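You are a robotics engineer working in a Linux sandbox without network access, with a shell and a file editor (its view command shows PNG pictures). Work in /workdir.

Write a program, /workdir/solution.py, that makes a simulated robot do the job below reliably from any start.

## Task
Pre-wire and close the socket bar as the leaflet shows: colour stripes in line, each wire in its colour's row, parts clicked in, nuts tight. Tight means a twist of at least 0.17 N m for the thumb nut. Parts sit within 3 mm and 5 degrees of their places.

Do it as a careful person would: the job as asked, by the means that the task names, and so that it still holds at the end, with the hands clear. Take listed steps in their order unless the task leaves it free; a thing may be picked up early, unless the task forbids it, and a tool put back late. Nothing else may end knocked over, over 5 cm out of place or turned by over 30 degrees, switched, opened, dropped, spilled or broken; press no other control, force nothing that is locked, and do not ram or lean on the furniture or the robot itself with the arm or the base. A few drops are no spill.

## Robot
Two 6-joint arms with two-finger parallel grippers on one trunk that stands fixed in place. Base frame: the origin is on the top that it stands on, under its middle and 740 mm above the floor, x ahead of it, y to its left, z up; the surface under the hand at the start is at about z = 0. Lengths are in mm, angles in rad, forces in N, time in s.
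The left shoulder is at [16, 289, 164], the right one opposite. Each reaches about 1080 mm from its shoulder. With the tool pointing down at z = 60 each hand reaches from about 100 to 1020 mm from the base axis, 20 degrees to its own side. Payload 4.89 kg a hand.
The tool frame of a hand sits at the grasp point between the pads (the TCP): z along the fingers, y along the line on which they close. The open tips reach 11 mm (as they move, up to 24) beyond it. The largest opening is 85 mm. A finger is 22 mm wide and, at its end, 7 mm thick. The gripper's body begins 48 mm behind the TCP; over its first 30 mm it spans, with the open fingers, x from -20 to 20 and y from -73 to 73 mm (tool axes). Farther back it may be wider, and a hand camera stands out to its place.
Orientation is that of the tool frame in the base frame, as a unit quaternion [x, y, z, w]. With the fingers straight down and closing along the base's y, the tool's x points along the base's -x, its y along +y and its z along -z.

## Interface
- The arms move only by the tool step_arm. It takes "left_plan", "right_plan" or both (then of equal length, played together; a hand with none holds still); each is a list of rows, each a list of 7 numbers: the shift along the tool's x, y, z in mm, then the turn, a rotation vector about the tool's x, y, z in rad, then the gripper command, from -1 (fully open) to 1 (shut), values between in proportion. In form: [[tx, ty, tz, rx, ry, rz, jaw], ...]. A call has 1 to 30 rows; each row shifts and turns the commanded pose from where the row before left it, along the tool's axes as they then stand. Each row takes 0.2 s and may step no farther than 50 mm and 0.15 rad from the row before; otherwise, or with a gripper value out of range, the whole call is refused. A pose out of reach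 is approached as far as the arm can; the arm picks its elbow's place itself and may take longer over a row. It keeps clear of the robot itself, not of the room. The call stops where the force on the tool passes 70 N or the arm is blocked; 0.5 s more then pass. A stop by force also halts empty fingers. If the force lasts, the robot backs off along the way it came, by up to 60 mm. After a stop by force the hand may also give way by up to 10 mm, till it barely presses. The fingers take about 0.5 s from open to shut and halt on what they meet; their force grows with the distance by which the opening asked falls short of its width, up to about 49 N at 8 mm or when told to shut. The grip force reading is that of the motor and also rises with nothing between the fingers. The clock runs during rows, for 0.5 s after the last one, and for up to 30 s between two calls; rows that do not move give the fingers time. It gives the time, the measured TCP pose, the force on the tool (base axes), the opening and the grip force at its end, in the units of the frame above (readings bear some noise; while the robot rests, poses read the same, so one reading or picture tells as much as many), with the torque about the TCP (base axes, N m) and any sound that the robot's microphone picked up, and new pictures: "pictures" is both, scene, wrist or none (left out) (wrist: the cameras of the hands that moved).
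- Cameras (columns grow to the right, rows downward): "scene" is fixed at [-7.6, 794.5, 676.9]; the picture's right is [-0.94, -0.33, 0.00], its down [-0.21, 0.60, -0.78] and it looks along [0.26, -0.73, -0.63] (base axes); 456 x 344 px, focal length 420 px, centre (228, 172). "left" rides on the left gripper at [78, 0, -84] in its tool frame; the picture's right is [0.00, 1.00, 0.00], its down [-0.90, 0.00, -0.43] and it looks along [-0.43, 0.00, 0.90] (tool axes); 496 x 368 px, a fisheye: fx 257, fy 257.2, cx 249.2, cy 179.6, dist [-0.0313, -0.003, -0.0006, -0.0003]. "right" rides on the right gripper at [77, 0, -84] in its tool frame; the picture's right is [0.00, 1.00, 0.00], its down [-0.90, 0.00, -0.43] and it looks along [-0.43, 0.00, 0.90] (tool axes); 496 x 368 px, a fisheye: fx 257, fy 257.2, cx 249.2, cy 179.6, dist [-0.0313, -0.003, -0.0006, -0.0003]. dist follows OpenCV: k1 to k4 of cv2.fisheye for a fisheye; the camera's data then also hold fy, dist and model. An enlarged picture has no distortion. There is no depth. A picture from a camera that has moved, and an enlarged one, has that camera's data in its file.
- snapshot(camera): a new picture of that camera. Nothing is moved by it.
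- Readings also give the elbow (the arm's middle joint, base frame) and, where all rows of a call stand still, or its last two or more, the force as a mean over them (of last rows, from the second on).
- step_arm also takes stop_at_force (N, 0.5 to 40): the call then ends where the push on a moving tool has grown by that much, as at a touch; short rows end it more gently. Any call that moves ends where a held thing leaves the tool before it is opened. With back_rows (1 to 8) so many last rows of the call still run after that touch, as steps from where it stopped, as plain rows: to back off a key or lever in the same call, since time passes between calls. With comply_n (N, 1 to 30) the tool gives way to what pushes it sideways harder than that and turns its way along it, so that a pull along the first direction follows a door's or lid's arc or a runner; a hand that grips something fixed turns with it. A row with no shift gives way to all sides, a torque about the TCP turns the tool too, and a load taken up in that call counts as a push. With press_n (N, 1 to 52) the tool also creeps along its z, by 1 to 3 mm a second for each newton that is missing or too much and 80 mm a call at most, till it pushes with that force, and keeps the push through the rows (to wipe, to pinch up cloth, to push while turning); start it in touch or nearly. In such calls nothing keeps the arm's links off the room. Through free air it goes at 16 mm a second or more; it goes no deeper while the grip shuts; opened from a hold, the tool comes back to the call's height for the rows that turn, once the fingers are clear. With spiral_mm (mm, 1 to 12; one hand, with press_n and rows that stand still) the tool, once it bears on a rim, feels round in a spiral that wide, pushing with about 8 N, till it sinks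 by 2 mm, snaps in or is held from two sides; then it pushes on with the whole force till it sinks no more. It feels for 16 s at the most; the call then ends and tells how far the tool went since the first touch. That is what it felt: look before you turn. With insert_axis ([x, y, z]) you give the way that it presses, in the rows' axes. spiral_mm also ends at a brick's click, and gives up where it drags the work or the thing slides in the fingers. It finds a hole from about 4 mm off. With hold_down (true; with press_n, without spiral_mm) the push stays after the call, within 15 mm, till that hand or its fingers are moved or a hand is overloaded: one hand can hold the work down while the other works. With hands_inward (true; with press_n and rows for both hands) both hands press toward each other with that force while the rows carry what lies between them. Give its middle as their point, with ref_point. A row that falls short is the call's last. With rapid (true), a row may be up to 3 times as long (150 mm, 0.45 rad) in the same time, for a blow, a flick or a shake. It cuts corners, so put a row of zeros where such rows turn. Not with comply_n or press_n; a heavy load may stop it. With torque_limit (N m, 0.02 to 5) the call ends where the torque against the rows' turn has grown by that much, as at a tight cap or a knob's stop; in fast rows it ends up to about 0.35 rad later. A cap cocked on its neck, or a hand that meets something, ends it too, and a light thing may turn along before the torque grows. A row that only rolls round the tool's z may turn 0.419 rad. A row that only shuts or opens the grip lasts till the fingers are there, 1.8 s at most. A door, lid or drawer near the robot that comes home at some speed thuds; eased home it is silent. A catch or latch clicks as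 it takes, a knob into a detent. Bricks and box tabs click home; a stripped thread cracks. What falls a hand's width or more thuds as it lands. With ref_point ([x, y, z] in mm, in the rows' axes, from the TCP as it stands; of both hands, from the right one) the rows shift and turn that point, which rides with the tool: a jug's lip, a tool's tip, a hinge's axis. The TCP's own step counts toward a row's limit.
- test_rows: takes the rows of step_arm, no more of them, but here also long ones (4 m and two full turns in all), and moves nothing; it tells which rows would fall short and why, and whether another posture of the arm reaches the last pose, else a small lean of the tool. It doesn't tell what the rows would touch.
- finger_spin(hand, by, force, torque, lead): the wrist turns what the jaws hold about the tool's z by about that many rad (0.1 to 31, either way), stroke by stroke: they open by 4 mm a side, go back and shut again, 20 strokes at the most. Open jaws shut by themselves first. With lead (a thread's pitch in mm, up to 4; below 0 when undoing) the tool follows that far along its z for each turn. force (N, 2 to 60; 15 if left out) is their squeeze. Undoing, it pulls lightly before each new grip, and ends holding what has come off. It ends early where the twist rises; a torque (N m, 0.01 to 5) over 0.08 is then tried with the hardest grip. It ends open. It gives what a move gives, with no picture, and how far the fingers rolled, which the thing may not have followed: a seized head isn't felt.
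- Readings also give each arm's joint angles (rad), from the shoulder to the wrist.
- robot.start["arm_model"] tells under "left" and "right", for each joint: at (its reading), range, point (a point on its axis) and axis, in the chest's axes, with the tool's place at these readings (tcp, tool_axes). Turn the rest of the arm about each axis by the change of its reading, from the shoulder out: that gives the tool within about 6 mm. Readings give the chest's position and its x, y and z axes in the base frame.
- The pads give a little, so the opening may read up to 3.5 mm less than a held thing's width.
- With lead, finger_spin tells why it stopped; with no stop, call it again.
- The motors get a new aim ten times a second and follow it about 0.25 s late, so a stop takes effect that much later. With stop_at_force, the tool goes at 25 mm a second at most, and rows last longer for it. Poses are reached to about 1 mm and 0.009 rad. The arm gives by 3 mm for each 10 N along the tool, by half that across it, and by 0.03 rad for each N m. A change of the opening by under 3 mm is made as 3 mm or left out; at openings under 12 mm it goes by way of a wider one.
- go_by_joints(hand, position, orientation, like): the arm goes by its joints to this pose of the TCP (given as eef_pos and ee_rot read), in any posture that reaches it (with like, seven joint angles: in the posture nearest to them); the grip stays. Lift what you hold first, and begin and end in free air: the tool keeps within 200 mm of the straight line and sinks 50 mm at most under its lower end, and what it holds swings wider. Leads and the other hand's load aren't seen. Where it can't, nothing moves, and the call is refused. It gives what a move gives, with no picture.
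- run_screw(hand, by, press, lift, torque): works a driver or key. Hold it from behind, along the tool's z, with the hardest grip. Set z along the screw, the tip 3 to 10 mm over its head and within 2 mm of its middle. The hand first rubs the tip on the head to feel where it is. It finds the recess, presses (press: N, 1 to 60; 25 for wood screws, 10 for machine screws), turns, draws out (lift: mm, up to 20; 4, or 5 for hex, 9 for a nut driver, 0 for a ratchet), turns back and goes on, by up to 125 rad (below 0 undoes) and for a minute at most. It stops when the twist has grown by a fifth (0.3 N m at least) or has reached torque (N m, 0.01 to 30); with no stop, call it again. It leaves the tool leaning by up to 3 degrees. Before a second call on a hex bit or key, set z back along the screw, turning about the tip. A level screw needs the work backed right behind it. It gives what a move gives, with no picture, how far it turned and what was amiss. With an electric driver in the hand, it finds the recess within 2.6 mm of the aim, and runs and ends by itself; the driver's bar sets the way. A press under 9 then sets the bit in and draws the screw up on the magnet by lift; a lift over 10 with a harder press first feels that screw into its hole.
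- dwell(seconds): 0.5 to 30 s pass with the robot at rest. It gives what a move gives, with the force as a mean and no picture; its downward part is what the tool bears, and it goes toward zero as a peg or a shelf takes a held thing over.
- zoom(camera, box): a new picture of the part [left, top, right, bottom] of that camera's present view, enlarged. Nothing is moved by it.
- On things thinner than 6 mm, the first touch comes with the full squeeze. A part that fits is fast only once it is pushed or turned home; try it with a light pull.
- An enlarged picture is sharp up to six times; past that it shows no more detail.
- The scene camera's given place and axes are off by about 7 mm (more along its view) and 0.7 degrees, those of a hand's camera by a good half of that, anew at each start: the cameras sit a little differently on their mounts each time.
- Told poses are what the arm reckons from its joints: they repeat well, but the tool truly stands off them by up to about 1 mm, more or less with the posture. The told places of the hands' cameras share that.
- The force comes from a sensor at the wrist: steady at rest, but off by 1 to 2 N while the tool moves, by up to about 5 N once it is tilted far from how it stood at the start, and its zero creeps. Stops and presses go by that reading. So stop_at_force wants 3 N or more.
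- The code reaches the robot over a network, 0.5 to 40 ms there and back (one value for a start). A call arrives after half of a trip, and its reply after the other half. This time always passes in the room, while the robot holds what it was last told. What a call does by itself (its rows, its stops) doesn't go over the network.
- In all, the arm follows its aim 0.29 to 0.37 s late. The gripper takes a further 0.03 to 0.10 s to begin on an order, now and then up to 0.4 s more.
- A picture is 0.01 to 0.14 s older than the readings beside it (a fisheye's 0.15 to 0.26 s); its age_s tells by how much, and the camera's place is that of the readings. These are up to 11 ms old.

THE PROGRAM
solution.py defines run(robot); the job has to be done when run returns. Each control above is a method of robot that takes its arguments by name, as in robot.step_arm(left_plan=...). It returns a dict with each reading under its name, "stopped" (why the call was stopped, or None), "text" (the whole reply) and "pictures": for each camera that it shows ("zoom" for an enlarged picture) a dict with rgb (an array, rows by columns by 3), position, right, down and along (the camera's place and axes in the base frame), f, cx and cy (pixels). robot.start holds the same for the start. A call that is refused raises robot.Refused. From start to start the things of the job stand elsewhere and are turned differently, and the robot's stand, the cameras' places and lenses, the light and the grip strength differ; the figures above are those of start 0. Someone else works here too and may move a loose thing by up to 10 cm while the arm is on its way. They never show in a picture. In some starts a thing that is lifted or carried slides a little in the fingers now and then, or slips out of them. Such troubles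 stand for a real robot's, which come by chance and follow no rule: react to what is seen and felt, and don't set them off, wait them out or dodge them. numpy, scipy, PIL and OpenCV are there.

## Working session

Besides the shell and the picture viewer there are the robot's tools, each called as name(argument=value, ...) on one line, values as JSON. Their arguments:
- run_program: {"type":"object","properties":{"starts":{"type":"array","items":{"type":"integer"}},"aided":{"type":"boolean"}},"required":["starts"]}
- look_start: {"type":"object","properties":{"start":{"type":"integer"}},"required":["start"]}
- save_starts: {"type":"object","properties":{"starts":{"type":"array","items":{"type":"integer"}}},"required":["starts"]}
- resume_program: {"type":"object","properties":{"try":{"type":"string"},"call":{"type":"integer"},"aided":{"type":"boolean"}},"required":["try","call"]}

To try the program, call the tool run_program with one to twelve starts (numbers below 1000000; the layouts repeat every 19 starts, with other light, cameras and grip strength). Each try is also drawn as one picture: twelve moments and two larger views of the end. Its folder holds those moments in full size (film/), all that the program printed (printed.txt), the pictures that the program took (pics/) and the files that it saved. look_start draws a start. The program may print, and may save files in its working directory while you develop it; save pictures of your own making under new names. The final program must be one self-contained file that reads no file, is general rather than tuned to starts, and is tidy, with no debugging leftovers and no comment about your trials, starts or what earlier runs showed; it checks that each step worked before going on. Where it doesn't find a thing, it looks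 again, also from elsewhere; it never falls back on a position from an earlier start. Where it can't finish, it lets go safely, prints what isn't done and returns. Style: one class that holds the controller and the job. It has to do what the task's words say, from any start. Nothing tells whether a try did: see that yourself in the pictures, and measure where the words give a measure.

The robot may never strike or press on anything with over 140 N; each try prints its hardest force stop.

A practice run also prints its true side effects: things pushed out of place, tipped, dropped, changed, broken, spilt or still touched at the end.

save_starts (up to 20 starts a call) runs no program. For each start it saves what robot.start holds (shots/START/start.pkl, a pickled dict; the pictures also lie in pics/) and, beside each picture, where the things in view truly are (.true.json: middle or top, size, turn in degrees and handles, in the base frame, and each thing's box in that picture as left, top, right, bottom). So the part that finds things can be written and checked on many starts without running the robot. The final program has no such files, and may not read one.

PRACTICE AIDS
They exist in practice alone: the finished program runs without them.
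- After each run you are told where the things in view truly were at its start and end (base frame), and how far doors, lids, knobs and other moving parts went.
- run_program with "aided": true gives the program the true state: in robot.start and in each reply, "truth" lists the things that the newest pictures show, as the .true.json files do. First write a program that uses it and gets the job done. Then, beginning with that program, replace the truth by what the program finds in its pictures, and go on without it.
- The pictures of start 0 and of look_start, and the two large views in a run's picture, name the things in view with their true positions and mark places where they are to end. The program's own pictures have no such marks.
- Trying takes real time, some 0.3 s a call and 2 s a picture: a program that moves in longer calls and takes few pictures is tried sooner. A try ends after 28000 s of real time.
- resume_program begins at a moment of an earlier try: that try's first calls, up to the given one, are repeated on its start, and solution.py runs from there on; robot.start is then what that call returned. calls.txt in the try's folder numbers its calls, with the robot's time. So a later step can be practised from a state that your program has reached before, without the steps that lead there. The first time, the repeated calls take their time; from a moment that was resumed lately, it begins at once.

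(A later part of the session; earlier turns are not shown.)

```bash
cd /workdir && cat src/b_parts.py
```

```text
# ---------------------------------------------------------------- the parts

@dataclass(eq=False)
class Grip:
    """A tool pose in a part's frame, and the part's width between the pads.

    A grip that isn't firm won't do for the seat; a shallow one wants the tips right on the floor.
    """
    tool: np.ndarray
    width: float
    cost: float
    firm: bool = True
    shallow: bool = False


@dataclass(eq=False)
class Kind:
    """A sort of part.

    It has so many equal turns about z and may be laid on the faces that rests turn down. The points
    of hull span what has its shade. Its pose is uncertain by slack and is told by the ball focus. On
    the way to its seat it is sighted at the height hover, may touch from entry on, and has to go
    without force as far as home.
    """
    name: str
    shade: str
    extent: np.ndarray
    hull: np.ndarray
    shape: Shape
    grips: list
    focus: tuple
    surround: float
    hover: float
    entry: float
    home: float
    clicks: bool = True
    turns: int = 1
    slack: tuple = FREE
    rests: tuple = ((0, 0, 0),)

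    @property
    def is_wire(self):
        return self.shade in ROWS

    def resting(self, place, yaw, rest):
        """Pose of the part as it lies with its middle over a point of the floor."""
        turned = pose(rotvec=rest)
        points = transform(turned, corners([self.extent]))
        return upright(place, yaw) @ shift(*-points.mean(0)[:2], -points[:, 2].min()) @ turned


@dataclass(eq=False)
class Part:
    """A part, with the close views that have measured it where it lies and the grips tried on it."""
    kind: Kind
    pose: np.ndarray
    views: tuple = ()
    tried: tuple = ()

    @property
    def racked(self):
        return self.kind.is_wire and tilt_of(self.pose) < 0.2 and self.pose[2, 3] < PLATE_TOP - 5

    @property
    def middle(self):
        return transform(self.pose, self.kind.extent.mean(0))


def grips(centre, width, yaws, depths, offsets=(0,), cost=0.0, firm=True):
    """Grips from all sides round a closing line through centre; the tips pass it by a depth."""
    leans = np.r_[-0.13, 0.13, np.radians(np.arange(-180, 180, 15))]
    return [Grip(pointing_down(centre, yaw, lean) @ shift(offset, 0, depth - tip_reach(width)), width,
                 cost + depths.index(depth) + 0.1 * abs(offset), firm)
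            for yaw, lean, depth, offset in product(yaws, leans, depths, offsets)]


def shallow_grips(height, width, yaws, leans):
    """Grips on a lying wire: only the pads' end or, with the fingers leaning, a corner passes its axis."""
    options = []
    for yaw, side, lean in product(yaws, (1, -1), np.radians(leans)):
        tool = pointing_down((0, 0, 0), yaw, side * (np.pi / 2 - lean))
        corner = transform(tool, (11 * side * np.sign(lean), 0, tip_reach(width)))
        place = transform(upright((0, 0, height), yaw), (-0.4 * side, 0, 0))
        options.append(Grip(shift(*(place - corner)) @ tool, width, 4 + 2 * (lean != 0), shallow=True))
    return options


def ring(radius, heights, count=12):
    return np.vstack([circle(0, 0, z, radius, count)[:, :3] for z in heights])


def link_outline():
    straight, bend = HOLE_X - BEND_RADIUS, LINK_HEIGHT - BEND_RADIUS
    parts = [line((-straight, 0, LINK_HEIGHT), (straight, 0, LINK_HEIGHT), WIRE_RADIUS, 0.7)]
    angle = np.linspace(0.1, np.pi / 2 - 0.1, 8)
    sin, cos, zero = np.sin(angle), np.cos(angle), np.zeros(8)
    for s in (1, -1):
        parts += [line((s * HOLE_X, 0, CORE_LENGTH + 1.5), (s * HOLE_X, 0, bend), WIRE_RADIUS),
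                  circle(s * HOLE_X, 0, CORE_LENGTH, WIRE_RADIUS, 20)]
        parts += [np.c_[s * (straight + BEND_RADIUS * sin), zero, bend + BEND_RADIUS * cos,
                        s * cos, zero, -sin, zero + r] for r in (WIRE_RADIUS, -WIRE_RADIUS)]
    return np.vstack(parts)


def link_kind(colour):
    outline = link_outline()
    legs = np.array([box((x - 1.1, x + 1.1), 1.1, (CORE_LENGTH, 16)) for x in (HOLE_X, -HOLE_X)])
    options = (grips((0, 0, 20), 27.3, ACROSS, (7, 3.7), (0, 4, -4)) +
               grips((0, 0, 24), 3.3, ALONG, (7.7,), (3.5, -3.5), cost=3) +
               shallow_grips(22.5, 27.3, ACROSS, (45, 52, 60)) + shallow_grips(18, 27.3, ACROSS, (0,)))
    return Kind(f"{colour} link", colour, box(13.65, WIRE_RADIUS, (0, 30.35)), outline[outline[:, 6] > 0][::2, :3],
                Shape(outline, legs, colour), options, ((0, 0, 18), 24), surround=32, hover=35, entry=12, home=5,
                turns=2, slack=(3, 3, 0.5, 0.1, 0.005, 0.03), rests=((np.pi / 2, 0, 0),))


def tail_kind(colour):
    outline = np.vstack([line((0, 0, CORE_LENGTH + 1.5), (0, 0, 64), WIRE_RADIUS),
                         circle(0, 0, CORE_LENGTH, WIRE_RADIUS, 30)])
    shape = Shape(outline, np.array([box(1.1, 1.1, (CORE_LENGTH, 16))]), colour)
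    options = (grips((0, 0, 60), 3.3, np.arange(8) * np.pi / 4, (15,), (0, 5, -5)) +
               shallow_grips(58, 3.3, ALONG, (45, 52, 60)) + shallow_grips(40, 3.3, ALONG, (0,)))
    hull = np.outer(np.r_[10, 10, 10:66:4, 66, 66], (0, 0, 1))
    return Kind(f"{colour} tail", colour, box(WIRE_RADIUS, WIRE_RADIUS, (0, 75)), hull, shape, options,
                ((0, 0, 35), 32), surround=32, hover=35, entry=12, home=5, turns=8,
                slack=(3, 3, 0.5, 0.1, 0.1, 0), rests=((0, np.pi / 2, 0),))


def module_kind(name, shade):
    outline = np.vstack([rectangle(0, y, 0, 15, 7) for y in ROWS.values()] +
                        [circle(x, y, 0, 3.05) for y in ROWS.values() for x in (HOLE_X, -HOLE_X)])
    options = (grips((0, 0, -9), 45, ALONG + ACROSS, (2.5, 0)) +
               grips((0, 0, -9), 45, ALONG + ACROSS, (2.5,), (14, -14), cost=3, firm=False))
    sides = tuple(np.pi / 2 * np.array([(0, 0, 0), (1, 0, 0), (-1, 0, 0), (0, 1, 0), (0, -1, 0)]))
    shape = Shape(outline, np.array([box(22, 22, (-26, -0.5))]))
    return Kind(name, shade, box(22.5, 22.5, (-26, 0)), corners([box(22, 22, (-25.5, -0.5))]), shape,
                options, ((0, 0, 0), 34), surround=65, hover=45, entry=14, home=10.7, rests=sides)


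def cover_kind():
    outline = np.vstack([rectangle(TAILS_X, 0, -0.7, 13.6, 43.5), rectangle(LABEL_X, 0, 0, 70, 30, gap=2),
                         rectangle(0, 0, -1, 272, 58, corner=6, gap=2.5)] +
                        [circle(x, 0, 0, 4.3, 24) for x in STUDS_X])
    options = (grips((22, 0, -15), 58, (np.pi,), (9,)) + grips((22, 0, -15), 58, (0,), (9,), cost=6) +
               grips((0, 0, -15), 58, ALONG, (9,), (60, -60), firm=False))
    return Kind("back cover", "white", box(136, 29, (-41, 0)), corners([box(134, 27, (-40, -1))]), Shape(outline),
                options, ((70, 0, 0), 80), surround=130, hover=95, entry=90, home=2.5, clicks=False)


def bush_kind():
    outline = np.vstack([rounded(-1.3, 19, 49.6, 4.4), rounded(-9, 19, 49.6, 4.4), rounded(-1.3, 5.9, 35.5, 2.95)])
    shape = Shape(outline, np.array([box(9.4, 22.5, (-8.8, -1.5)), box(7.3, 24.7, (-8.8, -1.5))]))
    options = grips((0, 0, -5), 19, ACROSS, (3.5, 0)) + grips((0, 0, -5), 50, ALONG, (3.5, 0), cost=2)
    hull = corners([box(9.3, 21, (-9, -1.3)), box(5.5, 24.6, (-9, -1.3)), box(6, 20, (-12.7, -0.3))])
    return Kind("cable bush", "black", box(9.5, 25.1, (-13, 0)), hull, shape, options, ((0, 0, -4), 36),
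                surround=34, hover=52, entry=45, home=4, turns=2, slack=(20, 20, 2, 0.1, 0.1, 0.5),
                rests=((0, 0, 0), (0, np.pi / 2, 0), (0, -np.pi / 2, 0)))


def nut_kind():
    outline = np.vstack([circle(0, 0, -0.5, 12.2, 60), circle(0, 0, -11, 12.2, 60), circle(0, 0, -0.3, 3.25, 30),
                         line((0, 0, -10), (0, 0, -1), 12.2), line((0, 0, -14.5), (0, 0, -11.5), 4.8, 0.5),
                         circle(0, 0, -15, 4.8, 24)])
    body = np.array([box(11.8 * np.cos(a), 11.8 * np.sin(a), (-10.8, -0.7)) for a in np.linspace(0.2, 1.37, 5)] +
                    [box(3.2, 3.2, (-14.8, -11))])
    options = grips((0, 0, -5.5), 24.8, np.arange(8) * np.pi / 4, (6, 2))
    return Kind("thumb nut", "black", box(12.4, 12.4, (-15, 0)), ring(12, (-10.8, -0.3)), Shape(outline, body),
                options, ((0, 0, -6), 24), surround=22, hover=42, entry=16, home=8, clicks=False, turns=8,
                slack=(5, 5, 2, 0.1, 0.1, 0), rests=((0, 0, 0), (0, np.pi / 2, 0)))


ALONG, ACROSS = (0.0, np.pi), (np.pi / 2, -np.pi / 2)
MODULES = SWITCH, SOCKET = module_kind("switch module", "black"), module_kind("socket module", "white")
LINKS = {colour: link_kind(colour) for colour in ROWS}
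TAILS = {colour: tail_kind(colour) for colour in ROWS}
COVER, BUSH, NUT = cover_kind(), bush_kind(), nut_kind()

PATCHES = Shape(np.vstack([rectangle(PATCH_X, y, 0, 14, 9) for y in ROWS.values()]))
PLATE = Shape(np.vstack([PATCHES.outline, rectangle(0, 0, 0, 271.4, 57.2, 4, 3),
                         rectangle(0, 0, 0, 191.2, 46.2, 3, 3)]))
TAIL_ENDS = Shape(np.vstack([part for y in ROWS.values() for part in (
    line((TAILS_X, y, 47), (TAILS_X, y, 69), WIRE_RADIUS), line((TAILS_X, y, 73), (TAILS_X, y, 79), CORE_RADIUS))]))
STUDS = Shape(np.vstack([part for x in STUDS_X for part in (
    line((x, 0, 43), (x, 0, STUD_HEIGHT - 2), 3.0, 0.5), circle(x, 0, STUD_HEIGHT, 2.0, 24))]))

# The work board and what stands behind it, in the bar's frame.
TABLE = box(900, 900, (-100, -PLATE_TOP))
MAT = box(380, (-195, 105), (-PLATE_TOP, MAT_TOP))
JIG = box(150, 41.5, (MAT_TOP, -3))
RACK = box((-365, -176), (-42, 83), (MAT_TOP, RACK_TOP))
FRAME = box(136, 29, (MAT_TOP, 0))
LEAFLET = (pose((20, LEAFLET_Y, -PLATE_TOP), (0.464, 0, 0)), box(240, (-80, 0), (0, 296)))
FIXTURES = [(np.eye(4), each) for each in (TABLE, MAT, JIG, RACK, FRAME)] + [LEAFLET]
FIXTURES += [(shift(x), box(3, 3, (0, STUD_HEIGHT))) for x in STUDS_X]

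# The leaflet's steps. The first link of each colour stands next to a tail in the rack and can only
# be gripped flat, which takes free rows beside its seat. No other link has more than one neighbour.
LINK_ORDER = (("green", 48), ("red", 0), ("blue", -48), ("green", 0), ("green", -48),
              ("red", 48), ("red", -48), ("blue", 48), ("blue", 0))
STEPS = [(SWITCH if x == WINDOWS_X[0] else SOCKET, shift(x, 0, MODULE_TOP)) for x in WINDOWS_X]
STEPS += [(LINKS[colour], shift(x, ROWS[colour], MODULE_TOP - HOLE_DEPTH)) for colour, x in LINK_ORDER]
STEPS += [(TAILS[colour], shift(TAILS_X, y, MODULE_TOP - HOLE_DEPTH)) for colour, y in ROWS.items()]
STEPS += [(COVER, shift(z=COVER_TOP)), (BUSH, shift(TAILS_X, 0, BUSH_TOP))]
STEPS += [(NUT, shift(x, 0, NUT_TOP)) for x in STUDS_X]


class Obstacles:
    """Boxes, each with its pose, that the gripper has to keep clear of."""

    def __init__(self, solids):
        self.inverses = np.array([inv(frame) for frame, _ in solids])
        self.boxes = np.array([each for _, each in solids])
        self.points = np.vstack([transform(frame, edge_points(each)) for frame, each in solids])

    def gap(self, tool, boxes):
        points = transform(tool, corners(boxes))
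        points = points @ self.inverses[:, :3, :3].transpose(0, 2, 1) + self.inverses[:, None, :3, 3]
        near = self.points[norm(self.points - tool[:3, 3], axis=1) < 170]
        return min(least_gap(self.boxes, points), least_gap(boxes, transform(inv(tool), near)))


# ---------------------------------------------------------------- telling parts in a picture

def floor_at(bar, point):
    """The point of the table, mat, jig or rack that lies under a point."""
    x, y, _ = transform(inv(bar), point)
    tops = [each[1, 2] for each in (MAT, JIG, RACK) if np.all((each[0, :2] < (x, y)) & ((x, y) < each[1, :2]))]
    return transform(bar, (x, y, max(tops, default=-PLATE_TOP)))


def tones(image):
    """Brightness, greenness and warmth, each against that of the mat."""
    values = np.log(cv2.blur(image, (3, 3)) + 8) @ np.array([[1, 1, 1], [-1.5, 3, -1.5], [3, 0, -3]]).T / 3
    mat = values[(values[..., 1] > 0.1) & (values[..., 2] < -0.1)]
    return np.moveaxis(values - (np.median(mat, 0) if len(mat) > 200 else (4.6, 0.17, -0.33)), -1, 0)


def spots(view, plane, radius, masks, smallest, largest):
    """Middle, direction and area of the whole patches on a plane that masks picks by their tones."""
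    cell = max(0.4, pixel_size(view, plane[:3, 3]))
    image, grid = rectify(view, plane, (radius, radius), cell)
    disc = cv2.getStructuringElement(cv2.MORPH_ELLIPSE, (int(7 / cell) | 1,) * 2)
    unseen = (image[..., 0] == 0).astype(np.uint8)
    for mask in masks(*tones(image)):
        mask = cv2.morphologyEx(binary_fill_holes(mask & ~unseen).astype(np.uint8), cv2.MORPH_OPEN, disc)
        for cells in blobs(mask | cv2.dilate(unseen, disc), grid, smallest, largest):
            points = transform(plane, cells)
            x, y = np.linalg.eigh(np.cov(points[:, :2].T))[1][:, 1]
            yield points.mean(0), np.arctan2(y, x), len(cells) * cell ** 2


def find_stripes(view, plane, radius, cell):
    """Poses on a plane of every red, green and blue triple of stripes or patches."""
    image, grid = rectify(view, plane, (radius, radius), cell)
    reds, blues = ([cells.mean(0) for cells in blobs(colour_strength(image, c) > 0.9, grid, 30, 260)]
                   for c in ("red", "blue"))
    found = []
    for red, blue in product(reds, blues):
        middle, across = (red + blue) / 2, red - blue
        between = sample(view["rgb"], project(view, transform(plane, [[middle]])))
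        if 22 < norm(across) < 38 and colour_strength(between, "green").item() > 0.5:
            found.append(plane @ upright(middle, np.arctan2(-across[0], across[1])))
    return found


def find_plate(view, point, radius):
    """Pose of the frame's plate, whose patches are sought around a point, or None."""
    fits = [fit([view], PLATE, patches @ shift(-PATCH_X), LEVEL, (4.0, 2.0, 1.0))
            for patches in find_stripes(view, shift(*point), radius, 0.8)]
    return max([(None, 0.55), *fits], key=lambda result: result[1])[0]


def refine(views, kind, guess, reach=3.0, level=False):
    """Pose and share of a part that lies near guess; it is set level if it is nearly so."""
    finest = max(0.6, pixel_size(views[0], guess[:3, 3]))
    reaches, focus = np.geomspace(reach, finest, 4), shift(*kind.focus[0])
    if tilt_of(guess) > 0.2:
        return fit(views, kind.shape, guess, (2, 2, 2, 0.1, 0.1, 0.1 * (kind.turns < 8)), reaches, focus)
    if kind.is_wire:
        return fit(views, kind.shape, guess, kind.slack, reaches)
    if not level:
        guess, share = fit(views, kind.shape, guess, kind.slack, reaches, focus)
        if tilt_of(guess) > 0.08:
            return guess, share
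    guess = upright((guess @ focus)[:3, 3], yaw_of(guess)) @ inv(focus)
    return fit(views, kind.shape, guess, (*kind.slack[:3], 0, 0, kind.slack[5]), reaches[0 if level else 2:], focus)


def beside(guess, radius):
    """A pose, and six more in a ring around it."""
    return [guess] + [shift(radius * np.cos(a), radius * np.sin(a)) @ guess for a in np.arange(6) * np.pi / 3]


def best_fit(attempt, guesses):
    """The best pose and share that attempt gives for the guesses, of which the first is the likeliest."""
    best = attempt(guesses[0])
    bound = best[1] + 0.08
    for guess in guesses[1:]:
        if best[1] < 0.82:
            result = attempt(guess)
            if result[1] > max(bound, best[1]):
                best = result
    return best


def find_modules(view, ground, radius):
    for guess in find_stripes(view, ground @ shift(z=24), radius, 0.7):
        body = transform(guess, [[(x, y, 0) for x in (-19, 0, 19) for y in (-7.5, 7.5)]])
        bright = tones(view["rgb"].astype(np.float32))[0].astype(np.float32)
        yield Part(SWITCH if np.median(sample(bright, project(view, body))) < 0.2 else SOCKET, guess)


def find_cover(view, ground, radius):
    """The cover is told by its white label on a grey body, and its direction by the dark slot."""
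    def white(bright, _, warm):
        return [(bright > level) & (warm < 0.45) for level in (0.5, 0.6, 0.7)]

    def tone(guess, xs):
        points = transform(guess, [[(x, y, 0) for x in xs for y in (-13, -8, 8, 13)]])
        return np.median(sample(toned, project(view, points)), 1)[0]

    toned = np.dstack(tones(view["rgb"].astype(np.float32))).astype(np.float32)
    for middle, yaw, _ in spots(view, ground @ shift(z=COVER_TOP), radius, white, 1500, 2700):
        for guess in (upright(middle, yaw + turn) @ shift(-LABEL_X) for turn in ALONG):
            near, far, slot = tone(guess, (35, 60, 105)), tone(guess, (-70, -90)), tone(guess, (TAILS_X,))
            grey = min(near[0], far[0]) > 0.2 and max(near[1], far[1]) < -0.06 and np.abs(near - far).max() < 0.3
            if grey and slot[0] < near[0] - 0.4 and in_sight(view, transform(guess, [(TAILS_X + 10, 0, 0)])).all():
                found, share = fit([view], COVER.shape, guess, LEVEL, (4.0, 2.0, 1.0), shift(LABEL_X))
                if share > 0.5:
                    yield Part(COVER, found)


def find_black_parts(view, ground, radius):
    def black(bright, green, warm):
        return [(bright < -0.1) & (green < -0.075) & (warm < 0.55)]

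    for middle, yaw, area in spots(view, ground @ shift(z=9), radius, black, 180, 1700):
        kind = NUT if area < 800 else BUSH
        yield Part(kind, kind.resting(middle - (0, 0, 9), yaw + np.pi / 2, kind.rests[0]))


def wire_tint(view, colour):
    """How much each pixel stands out from its surroundings in a wire's colour."""
    tint = np.clip(colour_strength(cv2.blur(view["rgb"], (3, 3)), colour), 0, 1.2)
    size = int(9 / pixel_size(view, view["point"])) | 1
    return cv2.morphologyEx(tint, cv2.MORPH_TOPHAT, np.ones((size, size), np.uint8))


def find_standing_wires(views, bar):
    """The wires that stand in the rack."""
    xs, ys = (np.arange(*span) for span in RACK.T[:2])
    feet = np.stack(np.meshgrid(xs, ys, [RACK_TOP - CORE_LENGTH]), -1)[:, :, 0]
    link = [(x, 0, LINK_HEIGHT) for x in (-7, -2, 2, 7)] + [(x, 0, z) for x in (-HOLE_X, HOLE_X) for z in (14, 21)]
    tail = [(0, 0, z) for z in range(13, 65, 7)]
    leans = list(product(np.linspace(-0.07, 0.07, 5), np.linspace(-0.07, 0.07, 5), [0]))
    found = []
    for colour in ROWS:
        tints = [wire_tint(view, colour) for view in views]
        for kind, spine, turns, count in ((LINKS[colour], link, leans[2::5], 3), (TAILS[colour], tail, leans, 1)):
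            scores = np.array([np.min([
                np.mean([sample(tint, project(view, transform(bar, feet + point)))
                         for point in transform(pose(rotvec=lean), spine)], 0)
                for view, tint in zip(views, tints)], 0) for lean in turns])
            for _ in range(count):
                for part in found:
                    scores[:, norm(transform(bar, feet) - part.pose[:3, 3], axis=2) < 28] = 0
                lean, row, column = np.unravel_index(scores.argmax(), scores.shape)
                if scores.max() > 0.42:
                    guess = bar @ pose(feet[row, column], turns[lean])
                    found.append(Part(kind, refine(views, kind, guess, 2.0)[0]))
    return found


# ---------------------------------------------------------------- parts that may lie in any way

def shade_masks(view, shade):
    """The pixels that surely have a part's shade, and those that may have it in poor light."""
    if shade in ROWS:
        return [wire_tint(view, shade) > level for level in (0.4, 0.3)]
    bright, green, warm = tones(view["rgb"].astype(np.float32))
    grey = (green < -0.075) & (warm < 0.55)
    if shade == "black":
        masks = grey & (bright < -0.05), grey & (bright < 0.2) | (bright < -0.7)
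    else:
        masks = grey & (bright > 0.55) & (warm < 0.41), grey & (bright > -0.4)
    return [binary_fill_holes(mask) for mask in masks]


def find_strays(view, kind, alike, others):
    """The pixels of each patch that may be a part, the nearest to the view's aim first.

    What the solids alike cover is left out. A patch is given with and without what the others cover.
    """
    fingers = [(tool, each) for tool, boxes in view["solids"] for each in boxes]
    free = shade_masks(view, kind.shade)[0] & ~covered_by(view, alike + fingers)
    cell, pixels = pixel_size(view, view["point"]), np.dstack(np.indices(free.shape)[::-1])
    disc = cv2.getStructuringElement(cv2.MORPH_ELLIPSE, (int(7 / cell) | 1,) * 2)
    face, found = np.prod(np.sort(np.ptp(kind.extent, axis=0))[1:]) / cell ** 2, []
    for handicap, mask in ((0, free & ~covered_by(view, others)), (10, free)):
        mask = cv2.morphologyEx(mask.astype(np.uint8), cv2.MORPH_CLOSE if kind.is_wire else cv2.MORPH_OPEN, disc)
        found += [(cell * norm(patch.mean(0) - project(view, view["point"])) + handicap, patch)
                  for patch in blobs(mask, pixels, (0.06 if kind.is_wire else 0.2) * face, 2.5 * face)]
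    return [patch for _, patch in sorted(found, key=lambda each: each[0])]


def misfit_of(views, kind, alike=(), others=()):
    """A function that tells for stacks of hull points how far they lie off a part's shade in the
    views, and how far the nearest stray patch juts out beyond them. The shade counts for less where
    a solid alike accounts for it, and its lack where another one may hide the part."""
    def away(mask):
        return cv2.distanceTransform((~mask).astype(np.uint8), cv2.DIST_L2, 5)

    directions, fields = circle(0, 0, 0, 1)[:, :2].T, []
    for view in views:
        mask, cell = shade_masks(view, kind.shade)[1], pixel_size(view, view["point"])
        field = np.minimum(cell * away(mask & ~covered_by(view, alike)), cell * away(mask) + 0.8)
        field = np.minimum(field, np.where(covered_by(view, others), 2.5, 99)).astype(np.float32)
        spans = [(patch @ directions).max(0) for patch in find_strays(view, kind, list(alike), others)]
        fields.append((view, cell, np.log1p(field) - np.float32(np.log(100)), spans[0] if spans else -np.inf))

    def misfit(points):
        off = jutting = 0
        for view, cell, field, span in fields:
            pixels = project(view, points)
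            off += sample(field, pixels).mean(-1) + np.log(100)
            beyond = cell * (span - (pixels @ directions).max(-2)) - (2 if kind.is_wire else 0.7)
            jutting += np.log1p(np.maximum(beyond, 0)).mean(-1)
        return np.array([off, jutting]) / len(views)

    return misfit


def find_module_tops(views, kind, point):
    """Rough poses of the modules near a point whose stripes two views show at the same place."""
    pairs = []
    for ground in (shift(*point) @ shift(z=z) for z in range(-30, 12, 4)):
        seen = [[part.pose for part in find_modules(view, ground, 45) if part.kind is kind] for view in views]
        pairs += [(distance(a, b), a) for first, second in combinations(seen, 2) for a, b in product(first, second)]
    return [top for apart, top in sorted(pairs, key=lambda pair: pair[0]) if apart < 5]


def search_pose(misfit, kind, centre):
    """The pose of a part near centre with the least misfit, climbed to from many turns."""
    random, middle = np.random.default_rng(0), kind.hull.mean(0)
    turns = Rotation.random(400, random_state=0).as_matrix()
    places, costs = np.tile(centre, (400, 1)), np.full(400, np.inf)
    for count, spread in enumerate(np.geomspace(10, 0.15, 240)):
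        scale = spread * random.random((400, 1))
        spin = scale * random.normal(size=(400, 3)) / norm(kind.hull - middle, axis=1).max()
        new_turns = Rotation.from_rotvec(spin).as_matrix() @ turns
        new_places = places + scale * random.normal(size=(400, 3))
        new_costs = misfit((kind.hull - middle) @ new_turns.transpose(0, 2, 1) + new_places[:, None]).sum(0)
        better = new_costs < costs
        turns[better], places[better], costs[better] = new_turns[better], new_places[better], new_costs[better]
        if count % 40 == 39:
            kept = np.tile(costs.argsort()[:100], 4)
            turns, places, costs = turns[kept], places[kept], costs[kept]
    found = shift(*places[0])
    found[:3, :3] = turns[0]
    return found @ shift(*-middle), costs[0]


def settle_pose(views, kind, rough):
    """Pose and share of a part whose hull lies at rough; its marks tell which way round it is."""
    middle = shift(*kind.hull.mean(0))
    turns = [(0, 0, 0)] if kind in LINKS.values() else [(0, 0, 0), (np.pi, 0, 0)]
    turns += [(0, np.pi, 0), (0, 0, np.pi)] if kind is COVER else []
    guesses = [rough @ middle @ pose(rotvec=turn) @ inv(middle) for turn in turns]
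    if kind.turns == 8:
        guesses = [guess @ upright((0, 0, 0), np.arctan2(guess[2, 1], guess[2, 0])) for guess in guesses]
    if kind in MODULES:
        marked = [face for guess, view in product(guesses, views) if transform(inv(guess), view["pose"][:3, 3])[2] > 40
                  for face in find_stripes(view, guess, 30, 0.5)]
        if not marked:
            return min(guesses, key=lambda guess: max(transform(inv(guess), view["pose"][:3, 3])[2]
                                                      for view in views)), 0.0
        guesses = marked[:1]
    if kind in TAILS.values():
        guesses = [max(guesses, key=lambda guess: guess[2, 2])]
    return max((refine(views, kind, guess) for guess in guesses), key=lambda result: result[1])
```

```bash
cd /workdir && cat src/c_ctrl.py src/d_look.py
```

```text
# ---------------------------------------------------------------- the controller

class Failed(Exception):
    """The job can't be finished."""


class Retry(Exception):
    """A step went wrong in a way that a fresh look may mend."""


class SocketBarJob:
    """One hand works at a time. Loose parts are kept in the base frame, fitted ones in the bar's
    frame and the held one in the tool's; lost is the point at which a part went missing."""

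    def __init__(self, robot):
        self.robot = robot
        self.state = robot.start
        self.aim = {hand: self.tool(hand) for hand in HANDS}
        self.opening = {hand: self.state[f"{hand}_opening"] for hand in HANDS}
        self.lens = {hand: dict(robot.start["pictures"][hand]) for hand in HANDS}
        self.picture_size = {h: np.array(self.lens[h].pop("rgb").shape[1::-1]) for h in HANDS}
        self.told_mount = {h: inv(self.tool(h)) @ camera_pose(self.lens[h]) for h in HANDS}
        self.mount = dict(self.told_mount)
        self.base = {h: np.array(robot.start["arm_model"][h]["point"][0][:2]) for h in HANDS}
        self.hand = self.bar = self.held = self.grip = self.lost = None
        self.loose, self.fitted = [], []
        self.clicked = self.popped = False

    # ------------------------------------------------------------ motion

    def tool(self, hand=None):
        hand = hand or self.hand
        turn = Rotation.from_quat(self.state[f"{hand}_ee_rot"]).as_rotvec()
        return pose(self.state[f"{hand}_eef_pos"], turn)

    def width(self):
        return self.state[f"{self.hand}_opening"]

    def force(self):
        return np.array(self.state[f"{self.hand}_ft_force"])

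    def rows(self, path, step, turn):
        """Rows that lead the commanded pose straight through the poses of path."""
        jaw = float(np.clip(1 - self.opening[self.hand] / 42.5, -1, 1))
        poses = interpolate(self.aim[self.hand], path, step, turn)
        steps = [inv(here) @ there for here, there in zip(poses, poses[1:])]
        return [[*each[:3, 3].tolist(), *rotvec_of(each).tolist(), jaw] for each in steps]

    def move(self, *path, opening=None, step=45.0, turn=0.14, rest=0, **options):
        """Runs through path and returns why the arm was stopped, or None."""
        hand = self.hand
        if opening is not None:
            self.opening[hand] = opening
        path = path or (self.aim[hand],)
        rows = self.rows([*path] + [path[-1]] * rest, step, turn)
        for first in range(0, len(rows), 30):
            self.state = self.robot.step_arm(**{f"{hand}_plan": rows[first:first + 30]}, **options)
            text = self.state["text"]
            stopped = self.state["stopped"] or ("out of reach" if "out of reach" in text else None)
            self.clicked |= "heard" in text and ("snap" in text or "click" in text)
            self.popped |= "heard" in text and "pop" in text
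            if stopped:
                break
        self.aim[hand] = self.reckon_aim(path[-1], "press_n" in options, rest)
        if self.held:
            self.check_hold(stopped)
        return stopped

    def check_hold(self, stopped):
        name = self.held.kind.name
        if "left the tool" in str(stopped) or self.width() < 1.2:
            self.lost, self.held = transform(self.tool(), self.held.middle), None
            raise Retry(f"the {name} slipped out of the fingers")
        if abs(self.width() - self.grip.width) > 4:
            self.grip = replace(self.grip, width=self.width())
            raise Retry(f"the {name} has turned in the fingers")

    def reckon_aim(self, goal, pressed, rested):
        """The commanded pose after a move. After a rest in free air it is drawn toward the measured
        one, so that the next move makes up for the arm's error at the tip of the tool or its load."""
        tool, text = self.tool(), self.state["text"]
        if "now the measured one" in text or "out of reach" in text:
            return tool
        if pressed or self.state["stopped"]:
            give = self.force()[2] / STIFFNESS
            return shift(*(tool - goal)[:2, 3], (tool - goal)[2, 3] - give) @ goal
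        tip = self.held.pose[:3, 3] if self.held else (0, 0, 20)
        return shift(*(0.7 * bool(rested) * (transform(tool, tip) - transform(goal, tip)))) @ goal

    def bearing(self, hand, position):
        """Direction in which the arm points with its tool at a position."""
        x, y = position[:2] - self.base[hand]
        return np.arctan2(y, x) - SIDE[hand] * np.arcsin(min(1, WRIST_OFFSET / np.hypot(x, y)))

    def twist(self, hand, tool):
        return abs(wrap(heading_of(tool) - self.bearing(hand, tool[:3, 3])))

    def spare_reach(self, hand, tool):
        """By how much a tool pose lies within the arm's range and clear of the rest of the robot, roughly."""
        wrist, heel = transform(tool, [(0, 0, -260), (0, 0, -140)]) - (*self.base[hand], 0)
        rim = transform(tool, [(0, 0, -140), (100, 0, -100), (-50, 0, -100), (0, 73, -60), (0, -73, -60),
                               (0, 50, 0), (0, -50, 0)])
        apart = norm(rim[:, :2] - self.base[OTHER[hand]], axis=1)
        return min(arm_length(wrist[2]) - norm(wrist[:2]), norm(heel[:2]) - 235,
                   815 + 0.4 * wrist[0] - SIDE[hand] * wrist[1], 150 * (2.95 - self.twist(hand, tool)),
                   apart.min() - 100, apart[0] - 45 - 0.4 * heel[2])

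    def solids(self, but=None):
        if self.bar is None:
            return [(shift(z=PLATE_TOP), TABLE)]
        mounted = FIXTURES + [(part.pose, part.kind.extent) for part in self.fitted]
        return ([(self.bar @ frame, each) for frame, each in mounted] +
                [(part.pose, part.kind.extent) for part in self.loose if part is not but])

    def clearance(self, obstacles, tool):
        """The least gap that the gripper and its load would have at a tool pose."""
        gap = obstacles.gap(tool, gripper_boxes(max(self.opening[self.hand], self.width())))
        if self.held:
            gap = min(gap, obstacles.gap(tool @ self.held.pose, self.held.kind.extent[None]))
        return gap

    def kept_in_range(self, tool):
        """A tool pose, moved level as far as it takes to keep off both bases and within the arm's length."""
        for hand, back, least in ((OTHER[self.hand], 0, 215), (self.hand, 140, 245), (self.hand, 260, 0)):
            *out, z = transform(tool, (0, 0, -back)) - (*self.base[hand], 0)
            most = np.inf if least else arm_length(z) - 15
            tool = shift(*(unit(np.array(out)) * np.clip(norm(out), least, most) - out)) @ tool
        return tool

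    def route(self, start, goal, height):
        """Poses from start to goal by way of a height, round the arms' bases and within the wrist's turn."""
        ends = []
        for end in (start, goal):
            x, y, z = self.kept_in_range(shift(z=max(0, height - end[2, 3])) @ end)[:3, 3]
            bearing, yaw = self.bearing(self.hand, np.array([x, y])), heading_of(end)
            lean = rotvec_of(inv(pointing_down((0, 0, 0), yaw)) @ end)
            ends.append(np.r_[x, y, z, bearing + wrap(yaw - bearing), lean])
        return [self.kept_in_range(pointing_down(values[:3], values[3]) @ pose(rotvec=values[4:]))
                for values in np.linspace(*ends, 7)] + [goal]

    def within_reach(self, *tools, hover=0.0):
        """Whether the arm can go to these poses, to each from so far above it."""
        path, here = [], self.aim[self.hand]
        for tool in tools:
            above = shift(z=hover) @ tool
            path += self.route(here, above, 140)[::2] + [above, tool]
            here = above
        plan = {f"{self.hand}_plan": self.rows(path, 400, 1.5)[:30]}
        return "fall short" not in self.robot.test_rows(**plan)["text"]

    def travel(self, goal, opening=None, exactly=True):
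        """Goes to goal by the lowest route that is well clear of everything."""
        obstacles, start, lowest = Obstacles(self.solids()), self.aim[self.hand], 140
        if opening is not None:
            self.opening[self.hand] = opening
        if self.held:
            load = transform(self.held.pose, corners([self.held.kind.extent]))
            lowest = CARRY_HEIGHT + max(24, load[:, 2].max())
        routes = []
        for height in np.arange(lowest, 330, 15):
            path = self.route(start, goal, height)
            gaps = [self.clearance(obstacles, tool) for tool in interpolate(start, path, 15, 0.2)
                    if min(distance(tool, start), distance(tool, goal)) > 20]
            routes.append((min([12, *gaps]) - 0.01 * height, path))
            if min([12, *gaps]) == 12:
                break
        path = max(routes, key=lambda route: route[0])[1]
        stopped = self.move(*path, step=30 if self.held else 45, rest=2)
        if stopped and (exactly or self.state["stopped"]):
            raise Retry("the arm was stopped on its way")

    def swing(self, bearing):
        """Folds the arm and turns it about its base."""
        hand = self.hand
        here = self.bearing(hand, self.aim[hand][:3, 3])
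        folded = pointing_down((220, WRIST_OFFSET * SIDE[hand], 350))
        path = [upright((*self.base[hand], 0), b) @ folded for b in np.linspace(here, bearing, 6)]
        self.move(*self.route(self.aim[hand], path[0], 200), *path[1:], opening=85)

    def take_over(self, hand):
        """Tucks the other arm away behind the bench and brings this one out."""
        if self.hand != hand:
            self.hand = OTHER[hand]
            self.swing(1.5 * SIDE[self.hand])
            self.hand = hand
            self.swing(-0.1 * SIDE[hand])

    def hand_for(self, point):
        """The hand that can best go round a point."""
        return min(HANDS, key=lambda hand: abs(norm(point[:2] - self.base[hand]) - 520) + 120 * (hand != self.hand))

    # ------------------------------------------------------------ pictures

    def zoom(self, point, radius):
        """An enlarged view of a ball around a point."""
        hand = self.hand
        lens = {**self.lens[hand], "pose": self.tool() @ self.mount[hand]}
        size = self.picture_size[hand]
        half = np.clip(radius / pixel_size(lens, point), 20, 170)
        middle = np.clip(project(lens, point), half, size - half)
        frame = [int(round(v)) for v in (*(middle - half), *(middle + half))]
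        picture = self.robot.zoom(camera=hand, box=frame)["pictures"]["zoom"]
        tool = camera_pose(picture) @ inv(self.told_mount[hand])
        fingers = gripper_boxes(self.width())[:9] + box(0.5, 0.5, 0.5)
        return {**picture, "hand": hand, "point": point, "tool": tool, "pose": tool @ self.mount[hand],
                "solids": [(tool, fingers)]}

    def face(self, point, span, yaw=None, pitch=0.1, above=0.2):
        """Sets the camera on a point span away, as nearly with that yaw and pitch as the arm can.

        The point then lies so far above the picture's middle, clear of the fingers.
        """
        yaw = self.bearing(self.hand, point) if yaw is None else yaw
        obstacles = Obstacles(self.solids())

        def viewpoint(turn, tip):
            tool = pointing_down((0, 0, 0), yaw + turn, pitch + tip)
            return shift(*(point - transform(tool @ self.mount[self.hand], (0, -above * span, span)))) @ tool

        def cost(option):
            tool = viewpoint(*option)
            return (abs(option[0]) + 2 * abs(option[1]) + max(0, 10 - self.spare_reach(self.hand, tool)) +
                    max(0, 15 - self.clearance(obstacles, tool)))

        options = sorted(product(np.arange(-12, 13) * 0.25, np.arange(-6, 5) * 0.1), key=cost)
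        tools = [viewpoint(*option) for option in options[:24:2]]
        self.travel(next(filter(self.within_reach, tools), tools[0]), exactly=False)


    # ------------------------------------------------------------ finding things

    def find_bar(self):
        for y in (100, -100, 300, -300):
            point = np.array([300, y, PLATE_TOP])
            self.face(point, 400)
            self.bar = find_plate(self.zoom(point, 220), point, 280)
            if self.bar is not None:
                return
        raise Failed("the frame was not found")

    def calibrate(self):
        """Finds the camera's true place on the hand, and the bar's, from views of the patches."""
        hand, sightings = self.hand, []
        middle = self.bar @ shift(PATCH_X)
        point, yaw = middle[:3, 3], yaw_of(middle)
        twist = self.bearing(hand, point) - yaw
        for turn, pitch, span, aside in sorted(CALIBRATION_VIEWS, key=lambda v: wrap(v[0] - twist)):
            target = transform(middle @ upright((0, 0, 0), turn), (0, aside, 0))
            self.face(target, span, yaw + turn, pitch, above=0)
            view = self.zoom(point, 45)
            for guess in find_stripes(view, middle, 45, 0.5):
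                plate, share = fit([view], PATCHES, guess @ shift(-PATCH_X), LEVEL)
                if share > 0.8:
                    sightings.append((view, find_edges(view, PATCHES.outline, plate, 0.5)))
        if len(sightings) < 5:
            raise Failed(f"the {hand} camera could not be calibrated")

        def unpack(values):
            return (self.told_mount[hand] @ pose(values[:3], values[3:6]),
                    middle @ upright(values[6:9], values[9]) @ shift(-PATCH_X))

        def misses(values):
            mount, bar = unpack(values)
            return np.concatenate([150 * values[3:6]] + [
                edges[2] * edge_errors({**view, "pose": view["tool"] @ mount}, PATCHES.outline, bar, edges)
                for view, edges in sightings])

        values = least_squares(misses, np.zeros(10), x_scale="jac").x
        result = least_squares(misses, values, loss="soft_l1", f_scale=0.5, x_scale="jac")
        self.mount[hand], self.bar = unpack(result.x)
        self.say('cal', hand, len(sightings), result.x[:6] * [1,1,1,57,57,57], np.std(result.fun), self.bar)

    def on_bench(self, point):
        """Whether a point lies on the work board or near it, and not on the robot."""
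        apart = min(norm(point[:2] - base) for base in (*self.base.values(), (0, 0)))
        return apart > 100 and least_gap(MAT[None], transform(inv(self.bar), [point])) < 210

    def note(self, sightings):
        """Adds what wide views, each with its aim and radius, show to the known loose parts."""
        for finder, (view, point, radius) in product((find_cover, find_modules, find_black_parts), sightings):
            for part in finder(view, shift(*point[:2], self.bar[2, 3] + MAT_TOP), 1.25 * radius):
                ray = part.pose[:3, 3] - view["pose"][:3, 3]
                drop = min(0, floor_at(self.bar, part.middle)[2] - self.bar[2, 3] - MAT_TOP)
                part.pose = shift(*(ray * drop / ray[2])) @ part.pose
                known = [(frame, each[None]) for frame, each in self.solids()[4:]]
                room = min(least_gap(each, transform(inv(frame), [part.middle])) for frame, each in known)
                if room > 8 and self.on_bench(part.middle) and in_sight(view, part.middle[None], known).all():
                    self.loose.append(part)
                    self.say('noted', part.kind.name, part.pose)

    def survey_rack(self):
        """Finds the wires in the rack anew."""
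        point, views = transform(self.bar, (*RACK.mean(0)[:2], 15)), []
        for turn in (-2.4, 2.4):
            self.face(point, 300, yaw_of(self.bar) + turn, pitch=-0.35, above=0.1)
            views.append(self.zoom(point, 115))
        wires = sorted(find_standing_wires(views, self.bar), key=lambda part: distance(part.pose, self.bar))
        self.loose = wires + [part for part in self.loose if not part.racked]
        for part in wires: self.say('wire', part.kind.name, inv(self.bar) @ part.pose)

    def survey(self):
        """Finds all loose parts anew that stand upright."""
        sightings, self.loose = [], []
        self.take_over("right")
        for x in SURVEY_X:
            point = transform(self.bar, (x, -45, 0))
            self.face(point, 410, pitch=0.2)
            sightings.append((self.zoom(point, 200), point, 200))
        if not any(part.kind is TAILS["blue"] for part in self.fitted):
            self.survey_rack()
        self.note(sightings)
        self.loose.sort(key=lambda part: distance(part.pose, self.bar))

    def striped(self):
        """The poses of the known faces that bear stripes or patches."""
        return ([self.bar @ shift(PATCH_X)] + [part.pose for part in self.loose if part.kind in MODULES] +
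                [self.bar @ part.pose for part in self.fitted if part.kind in MODULES])

    def is_new(self, top):
        return all(distance(top, known) > 22 for known in self.striped())

    def known_solids(self, kind):
        """The known solids, a little enlarged, that have a kind's shade on them, and the others."""
        parts = self.loose + [Part(part.kind, self.bar @ part.pose) for part in self.fitted]
        alike = [(self.bar @ LEAFLET[0], LEAFLET[1])]
        alike += [(part.pose, part.kind.extent) for part in parts if part.kind.shade == kind.shade]
        if kind.is_wire:
            alike += [(frame @ shift(y=ROWS[kind.shade]), box(7, 3.5, 0)) for frame in self.striped()]
        elif kind.shade == "black" and not any(part.kind is COVER for part in self.fitted):
            alike.append((self.bar, FRAME))
        others = [] if kind.is_wire else self.solids()[2:]
        return [[(frame, each + box(2.5, 2.5, 2.5)) for frame, each in solids] for solids in (alike, others)]

    def examine(self, kind, point):
        """Measures a part that may lie in any way near a point, from three sides; None if there is none."""
        radius, views = norm(np.ptp(kind.extent, axis=0)) / 2 + 25, []
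        self.take_over(self.hand_for(point))
        for turn in (-2.1, 0, 2.1):
            self.face(point, 175 + radius, self.bearing(self.hand, point) + turn, pitch=-0.25, above=0.1)
            views.append(self.zoom(point, radius))
        tops = list(filter(self.is_new, find_module_tops(views, kind, point))) if kind in MODULES else []
        for top in tops[:3]:
            found, share = refine(views, kind, top, 5.0)
            if share > 0.8:
                self.say('examine', kind.name, found, 'misfit', -1, 'share', share, 'from', point)
                return Part(kind, found, views)
        rough, misfit = search_pose(misfit_of(views, kind, *self.known_solids(kind)), kind, point)
        found, share = settle_pose(views, kind, rough)
        self.say('examine', kind.name, found, 'misfit', misfit, 'share', share, 'from', point)
        return Part(kind, found, views) if misfit < 0.55 and (share > 0.5 or kind in MODULES) else None

    def look_around(self, kind, point, turn):
        """Adds a part of a kind to the loose ones if a wide view around a point leads to one."""
        self.take_over(self.hand_for(point))
        self.face(point, 340, self.bearing(self.hand, point) + turn, pitch=0.3, above=0.15)
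        view, height = self.zoom(point, 150), point[2] + np.ptp(kind.extent, axis=0).min() / 2
        places = [part.middle for part in find_modules(view, shift(*point), 180)
                  if part.kind is kind and self.is_new(part.pose)]
        places += [point_at(view, patch.mean(0), height) for patch in find_strays(view, kind, *self.known_solids(kind))]
        places = [place for i, place in enumerate(places)
                  if self.on_bench(place) and all(norm(place - other) > 25 for other in places[:i])]
        self.say('strays', *places)
        for place in places[:3]:
            part = self.examine(kind, place)
            if part:
                self.loose.append(part)
                return True
        return False

    def choose(self, kind):
        """The loose part of a kind that was met last. Looks for one that is lost, and all over the
        board if none is known."""
        def known():
            return [part for part in self.loose if part.kind is kind]

        lost, self.lost = self.lost, None
        if lost is not None:
            any(self.look_around(kind, floor_at(self.bar, lost), turn) for turn in (0, 2, -2))
        if not known():
            self.survey()
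        for turn, y, x in product((0, 2), (-45, 120), SURVEY_X):
            if known():
                return known()[-1]
            self.look_around(kind, transform(self.bar, (x, y, MAT_TOP)), turn)
        raise Failed(f"no {kind.name} is in sight")

    def close_up(self, kind, frame, spare=0.0):
        centre, radius = kind.focus
        return self.zoom(transform(frame, centre), radius + spare)

    def miss(self, part):
        """Gives up a part's place, so that it is looked for afresh."""
        self.loose.remove(part)
        if part.racked:
            self.survey_rack()
        else:
            self.lost = part.middle
        raise Retry(f"the {part.kind.name} is not where it was")

    def inspect(self, part, heading):
        """Measures a loose part: if it stands upright, from beside the heading of its grip."""
        kind, point = part.kind, transform(part.pose, part.kind.focus[0])
        if tilt_of(part.pose) < 0.2:
            yaw = self.bearing(self.hand, point)
            if heading is not None:
                yaw = heading - 1.3 * np.sign(wrap(heading - yaw))
            self.face(point, 215, yaw, pitch=0.0, above=0.1)
            views = [self.close_up(kind, part.pose, 5)]
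            found, share = best_fit(lambda guess: refine(views, kind, guess, level=True), beside(part.pose, 4))
            self.say('inspect', kind.name, found, share, 'd', distance(found, part.pose))
            if share > (0.55 if part.racked else 0.8):
                part.pose, part.views = found, views
                return
        self.loose.remove(part)
        examined = None if part.racked else self.examine(kind, part.middle)
        self.loose.append(part)
        if examined is None:
            self.miss(part)
        part.pose, part.views = examined.pose, examined.views

    def locate(self, part):
        """Makes sure from close above that a part is still there, and refines its pose."""
        kind = part.kind
        view = self.close_up(kind, part.pose, 3)
        found = refine([view, *part.views], kind, part.pose, 2.0)[0]
        share = fit([view], kind.shape, found, (0.3, 0.3, 0.3, 0, 0, 0), (0.6,))[1]
        hull = transform(part.pose, kind.hull)
        misfit = misfit_of([view], kind)(hull[None, in_sight(view, hull)])[0, 0] if in_sight(view, hull).any() else 0
        self.say('locate', kind.name, found, share, 'd', distance(found, part.pose), 'misfit', misfit)
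        if share > 0.5:
            part.pose = found
        elif misfit > 0.5:
            self.miss(part)

    def seat_view(self, kind, seat):
        """A view of what lies around a part's seat, past the held part."""
        view = self.zoom(transform(self.bar, (*seat[:2, 3], 45 if kind in (BUSH, NUT) else 10)), kind.surround)
        view["solids"].append((view["tool"] @ self.held.pose, self.held.kind.extent[None] + box(1, 1, 1)))
        return view

    def sight_bar(self, kind, seat, views):
        """Measures the bar anew around a part's seat. A nut has to meet its stud, the bush the tails."""
        shown = [part for part in self.fitted if part.kind is COVER]
        outlines = [] if shown else [STUDS.outline, PATCHES.outline]
        shown = shown or [part for part in self.fitted if part.kind in MODULES]
        outline = np.vstack(outlines + [moved(part.kind.shape.outline, part.pose) for part in shown])
        spot = shift(*seat[:2, 3], shown[0].pose[2, 3] if shown else 0)
        body = np.array([part.kind.extent + part.pose[:3, 3] - (0, 0, 1.5 * (part in shown))
                         for part in self.fitted] + [FRAME - (0, 0, 1)])
        shape = Shape(outline[norm(outline[:, :2] - spot[:2, 3], axis=1) < kind.surround], body)
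        slack = (3, 3, 0.1 + 0.7 * (len(views) > 1), 0, 0, 0.003)
        bar, share = best_fit(lambda guess: fit(views, shape, guess, slack, (2.5, 1.2, 0.6), spot),
                              beside(self.bar, 3.5))
        self.say('bar', inv(self.bar @ spot) @ bar @ spot, share)
        if share > 0.5:
            self.bar = bar
        if kind in (NUT, BUSH):
            guide = STUDS if kind is NUT else TAIL_ENDS
            bar, share = fit(views, guide, self.bar, (1, 1, 0, 0, 0, 0), (1.5, 1.0, 0.5))
            self.say('guide', inv(self.bar @ spot) @ bar @ spot, share)
            self.bar = bar

    def sight_held(self):
        """Measures how the held part sits between the fingers, in which it may have slid."""
        kind, guess = self.held.kind, self.tool() @ self.held.pose
        view = self.close_up(kind, guess, 4)
        pads = pointing_down(transform(view["tool"], (0, 0, 18)), heading_of(view["tool"]))
        slack = (0.5, 0.5, 2.5, 0.005, 0.15 if self.grip.shallow else 0.01, 0.01)
        slides = [(0, 0), *product((0, 2.5, -2.5), (3, 6, 9, 12))]
        guesses = [pads @ shift(x, 0, z) @ inv(pads) @ guess for x, z in slides]
        found, share = best_fit(lambda each: fit([view], kind.shape, each, slack, (1.8, 1.0, 0.6), inv(guess) @ pads),
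                                guesses)
        self.say('held', inv(pads) @ found @ inv(guess) @ pads, share)
        if share > 0.55:
            self.held.pose = inv(view["tool"]) @ found
```

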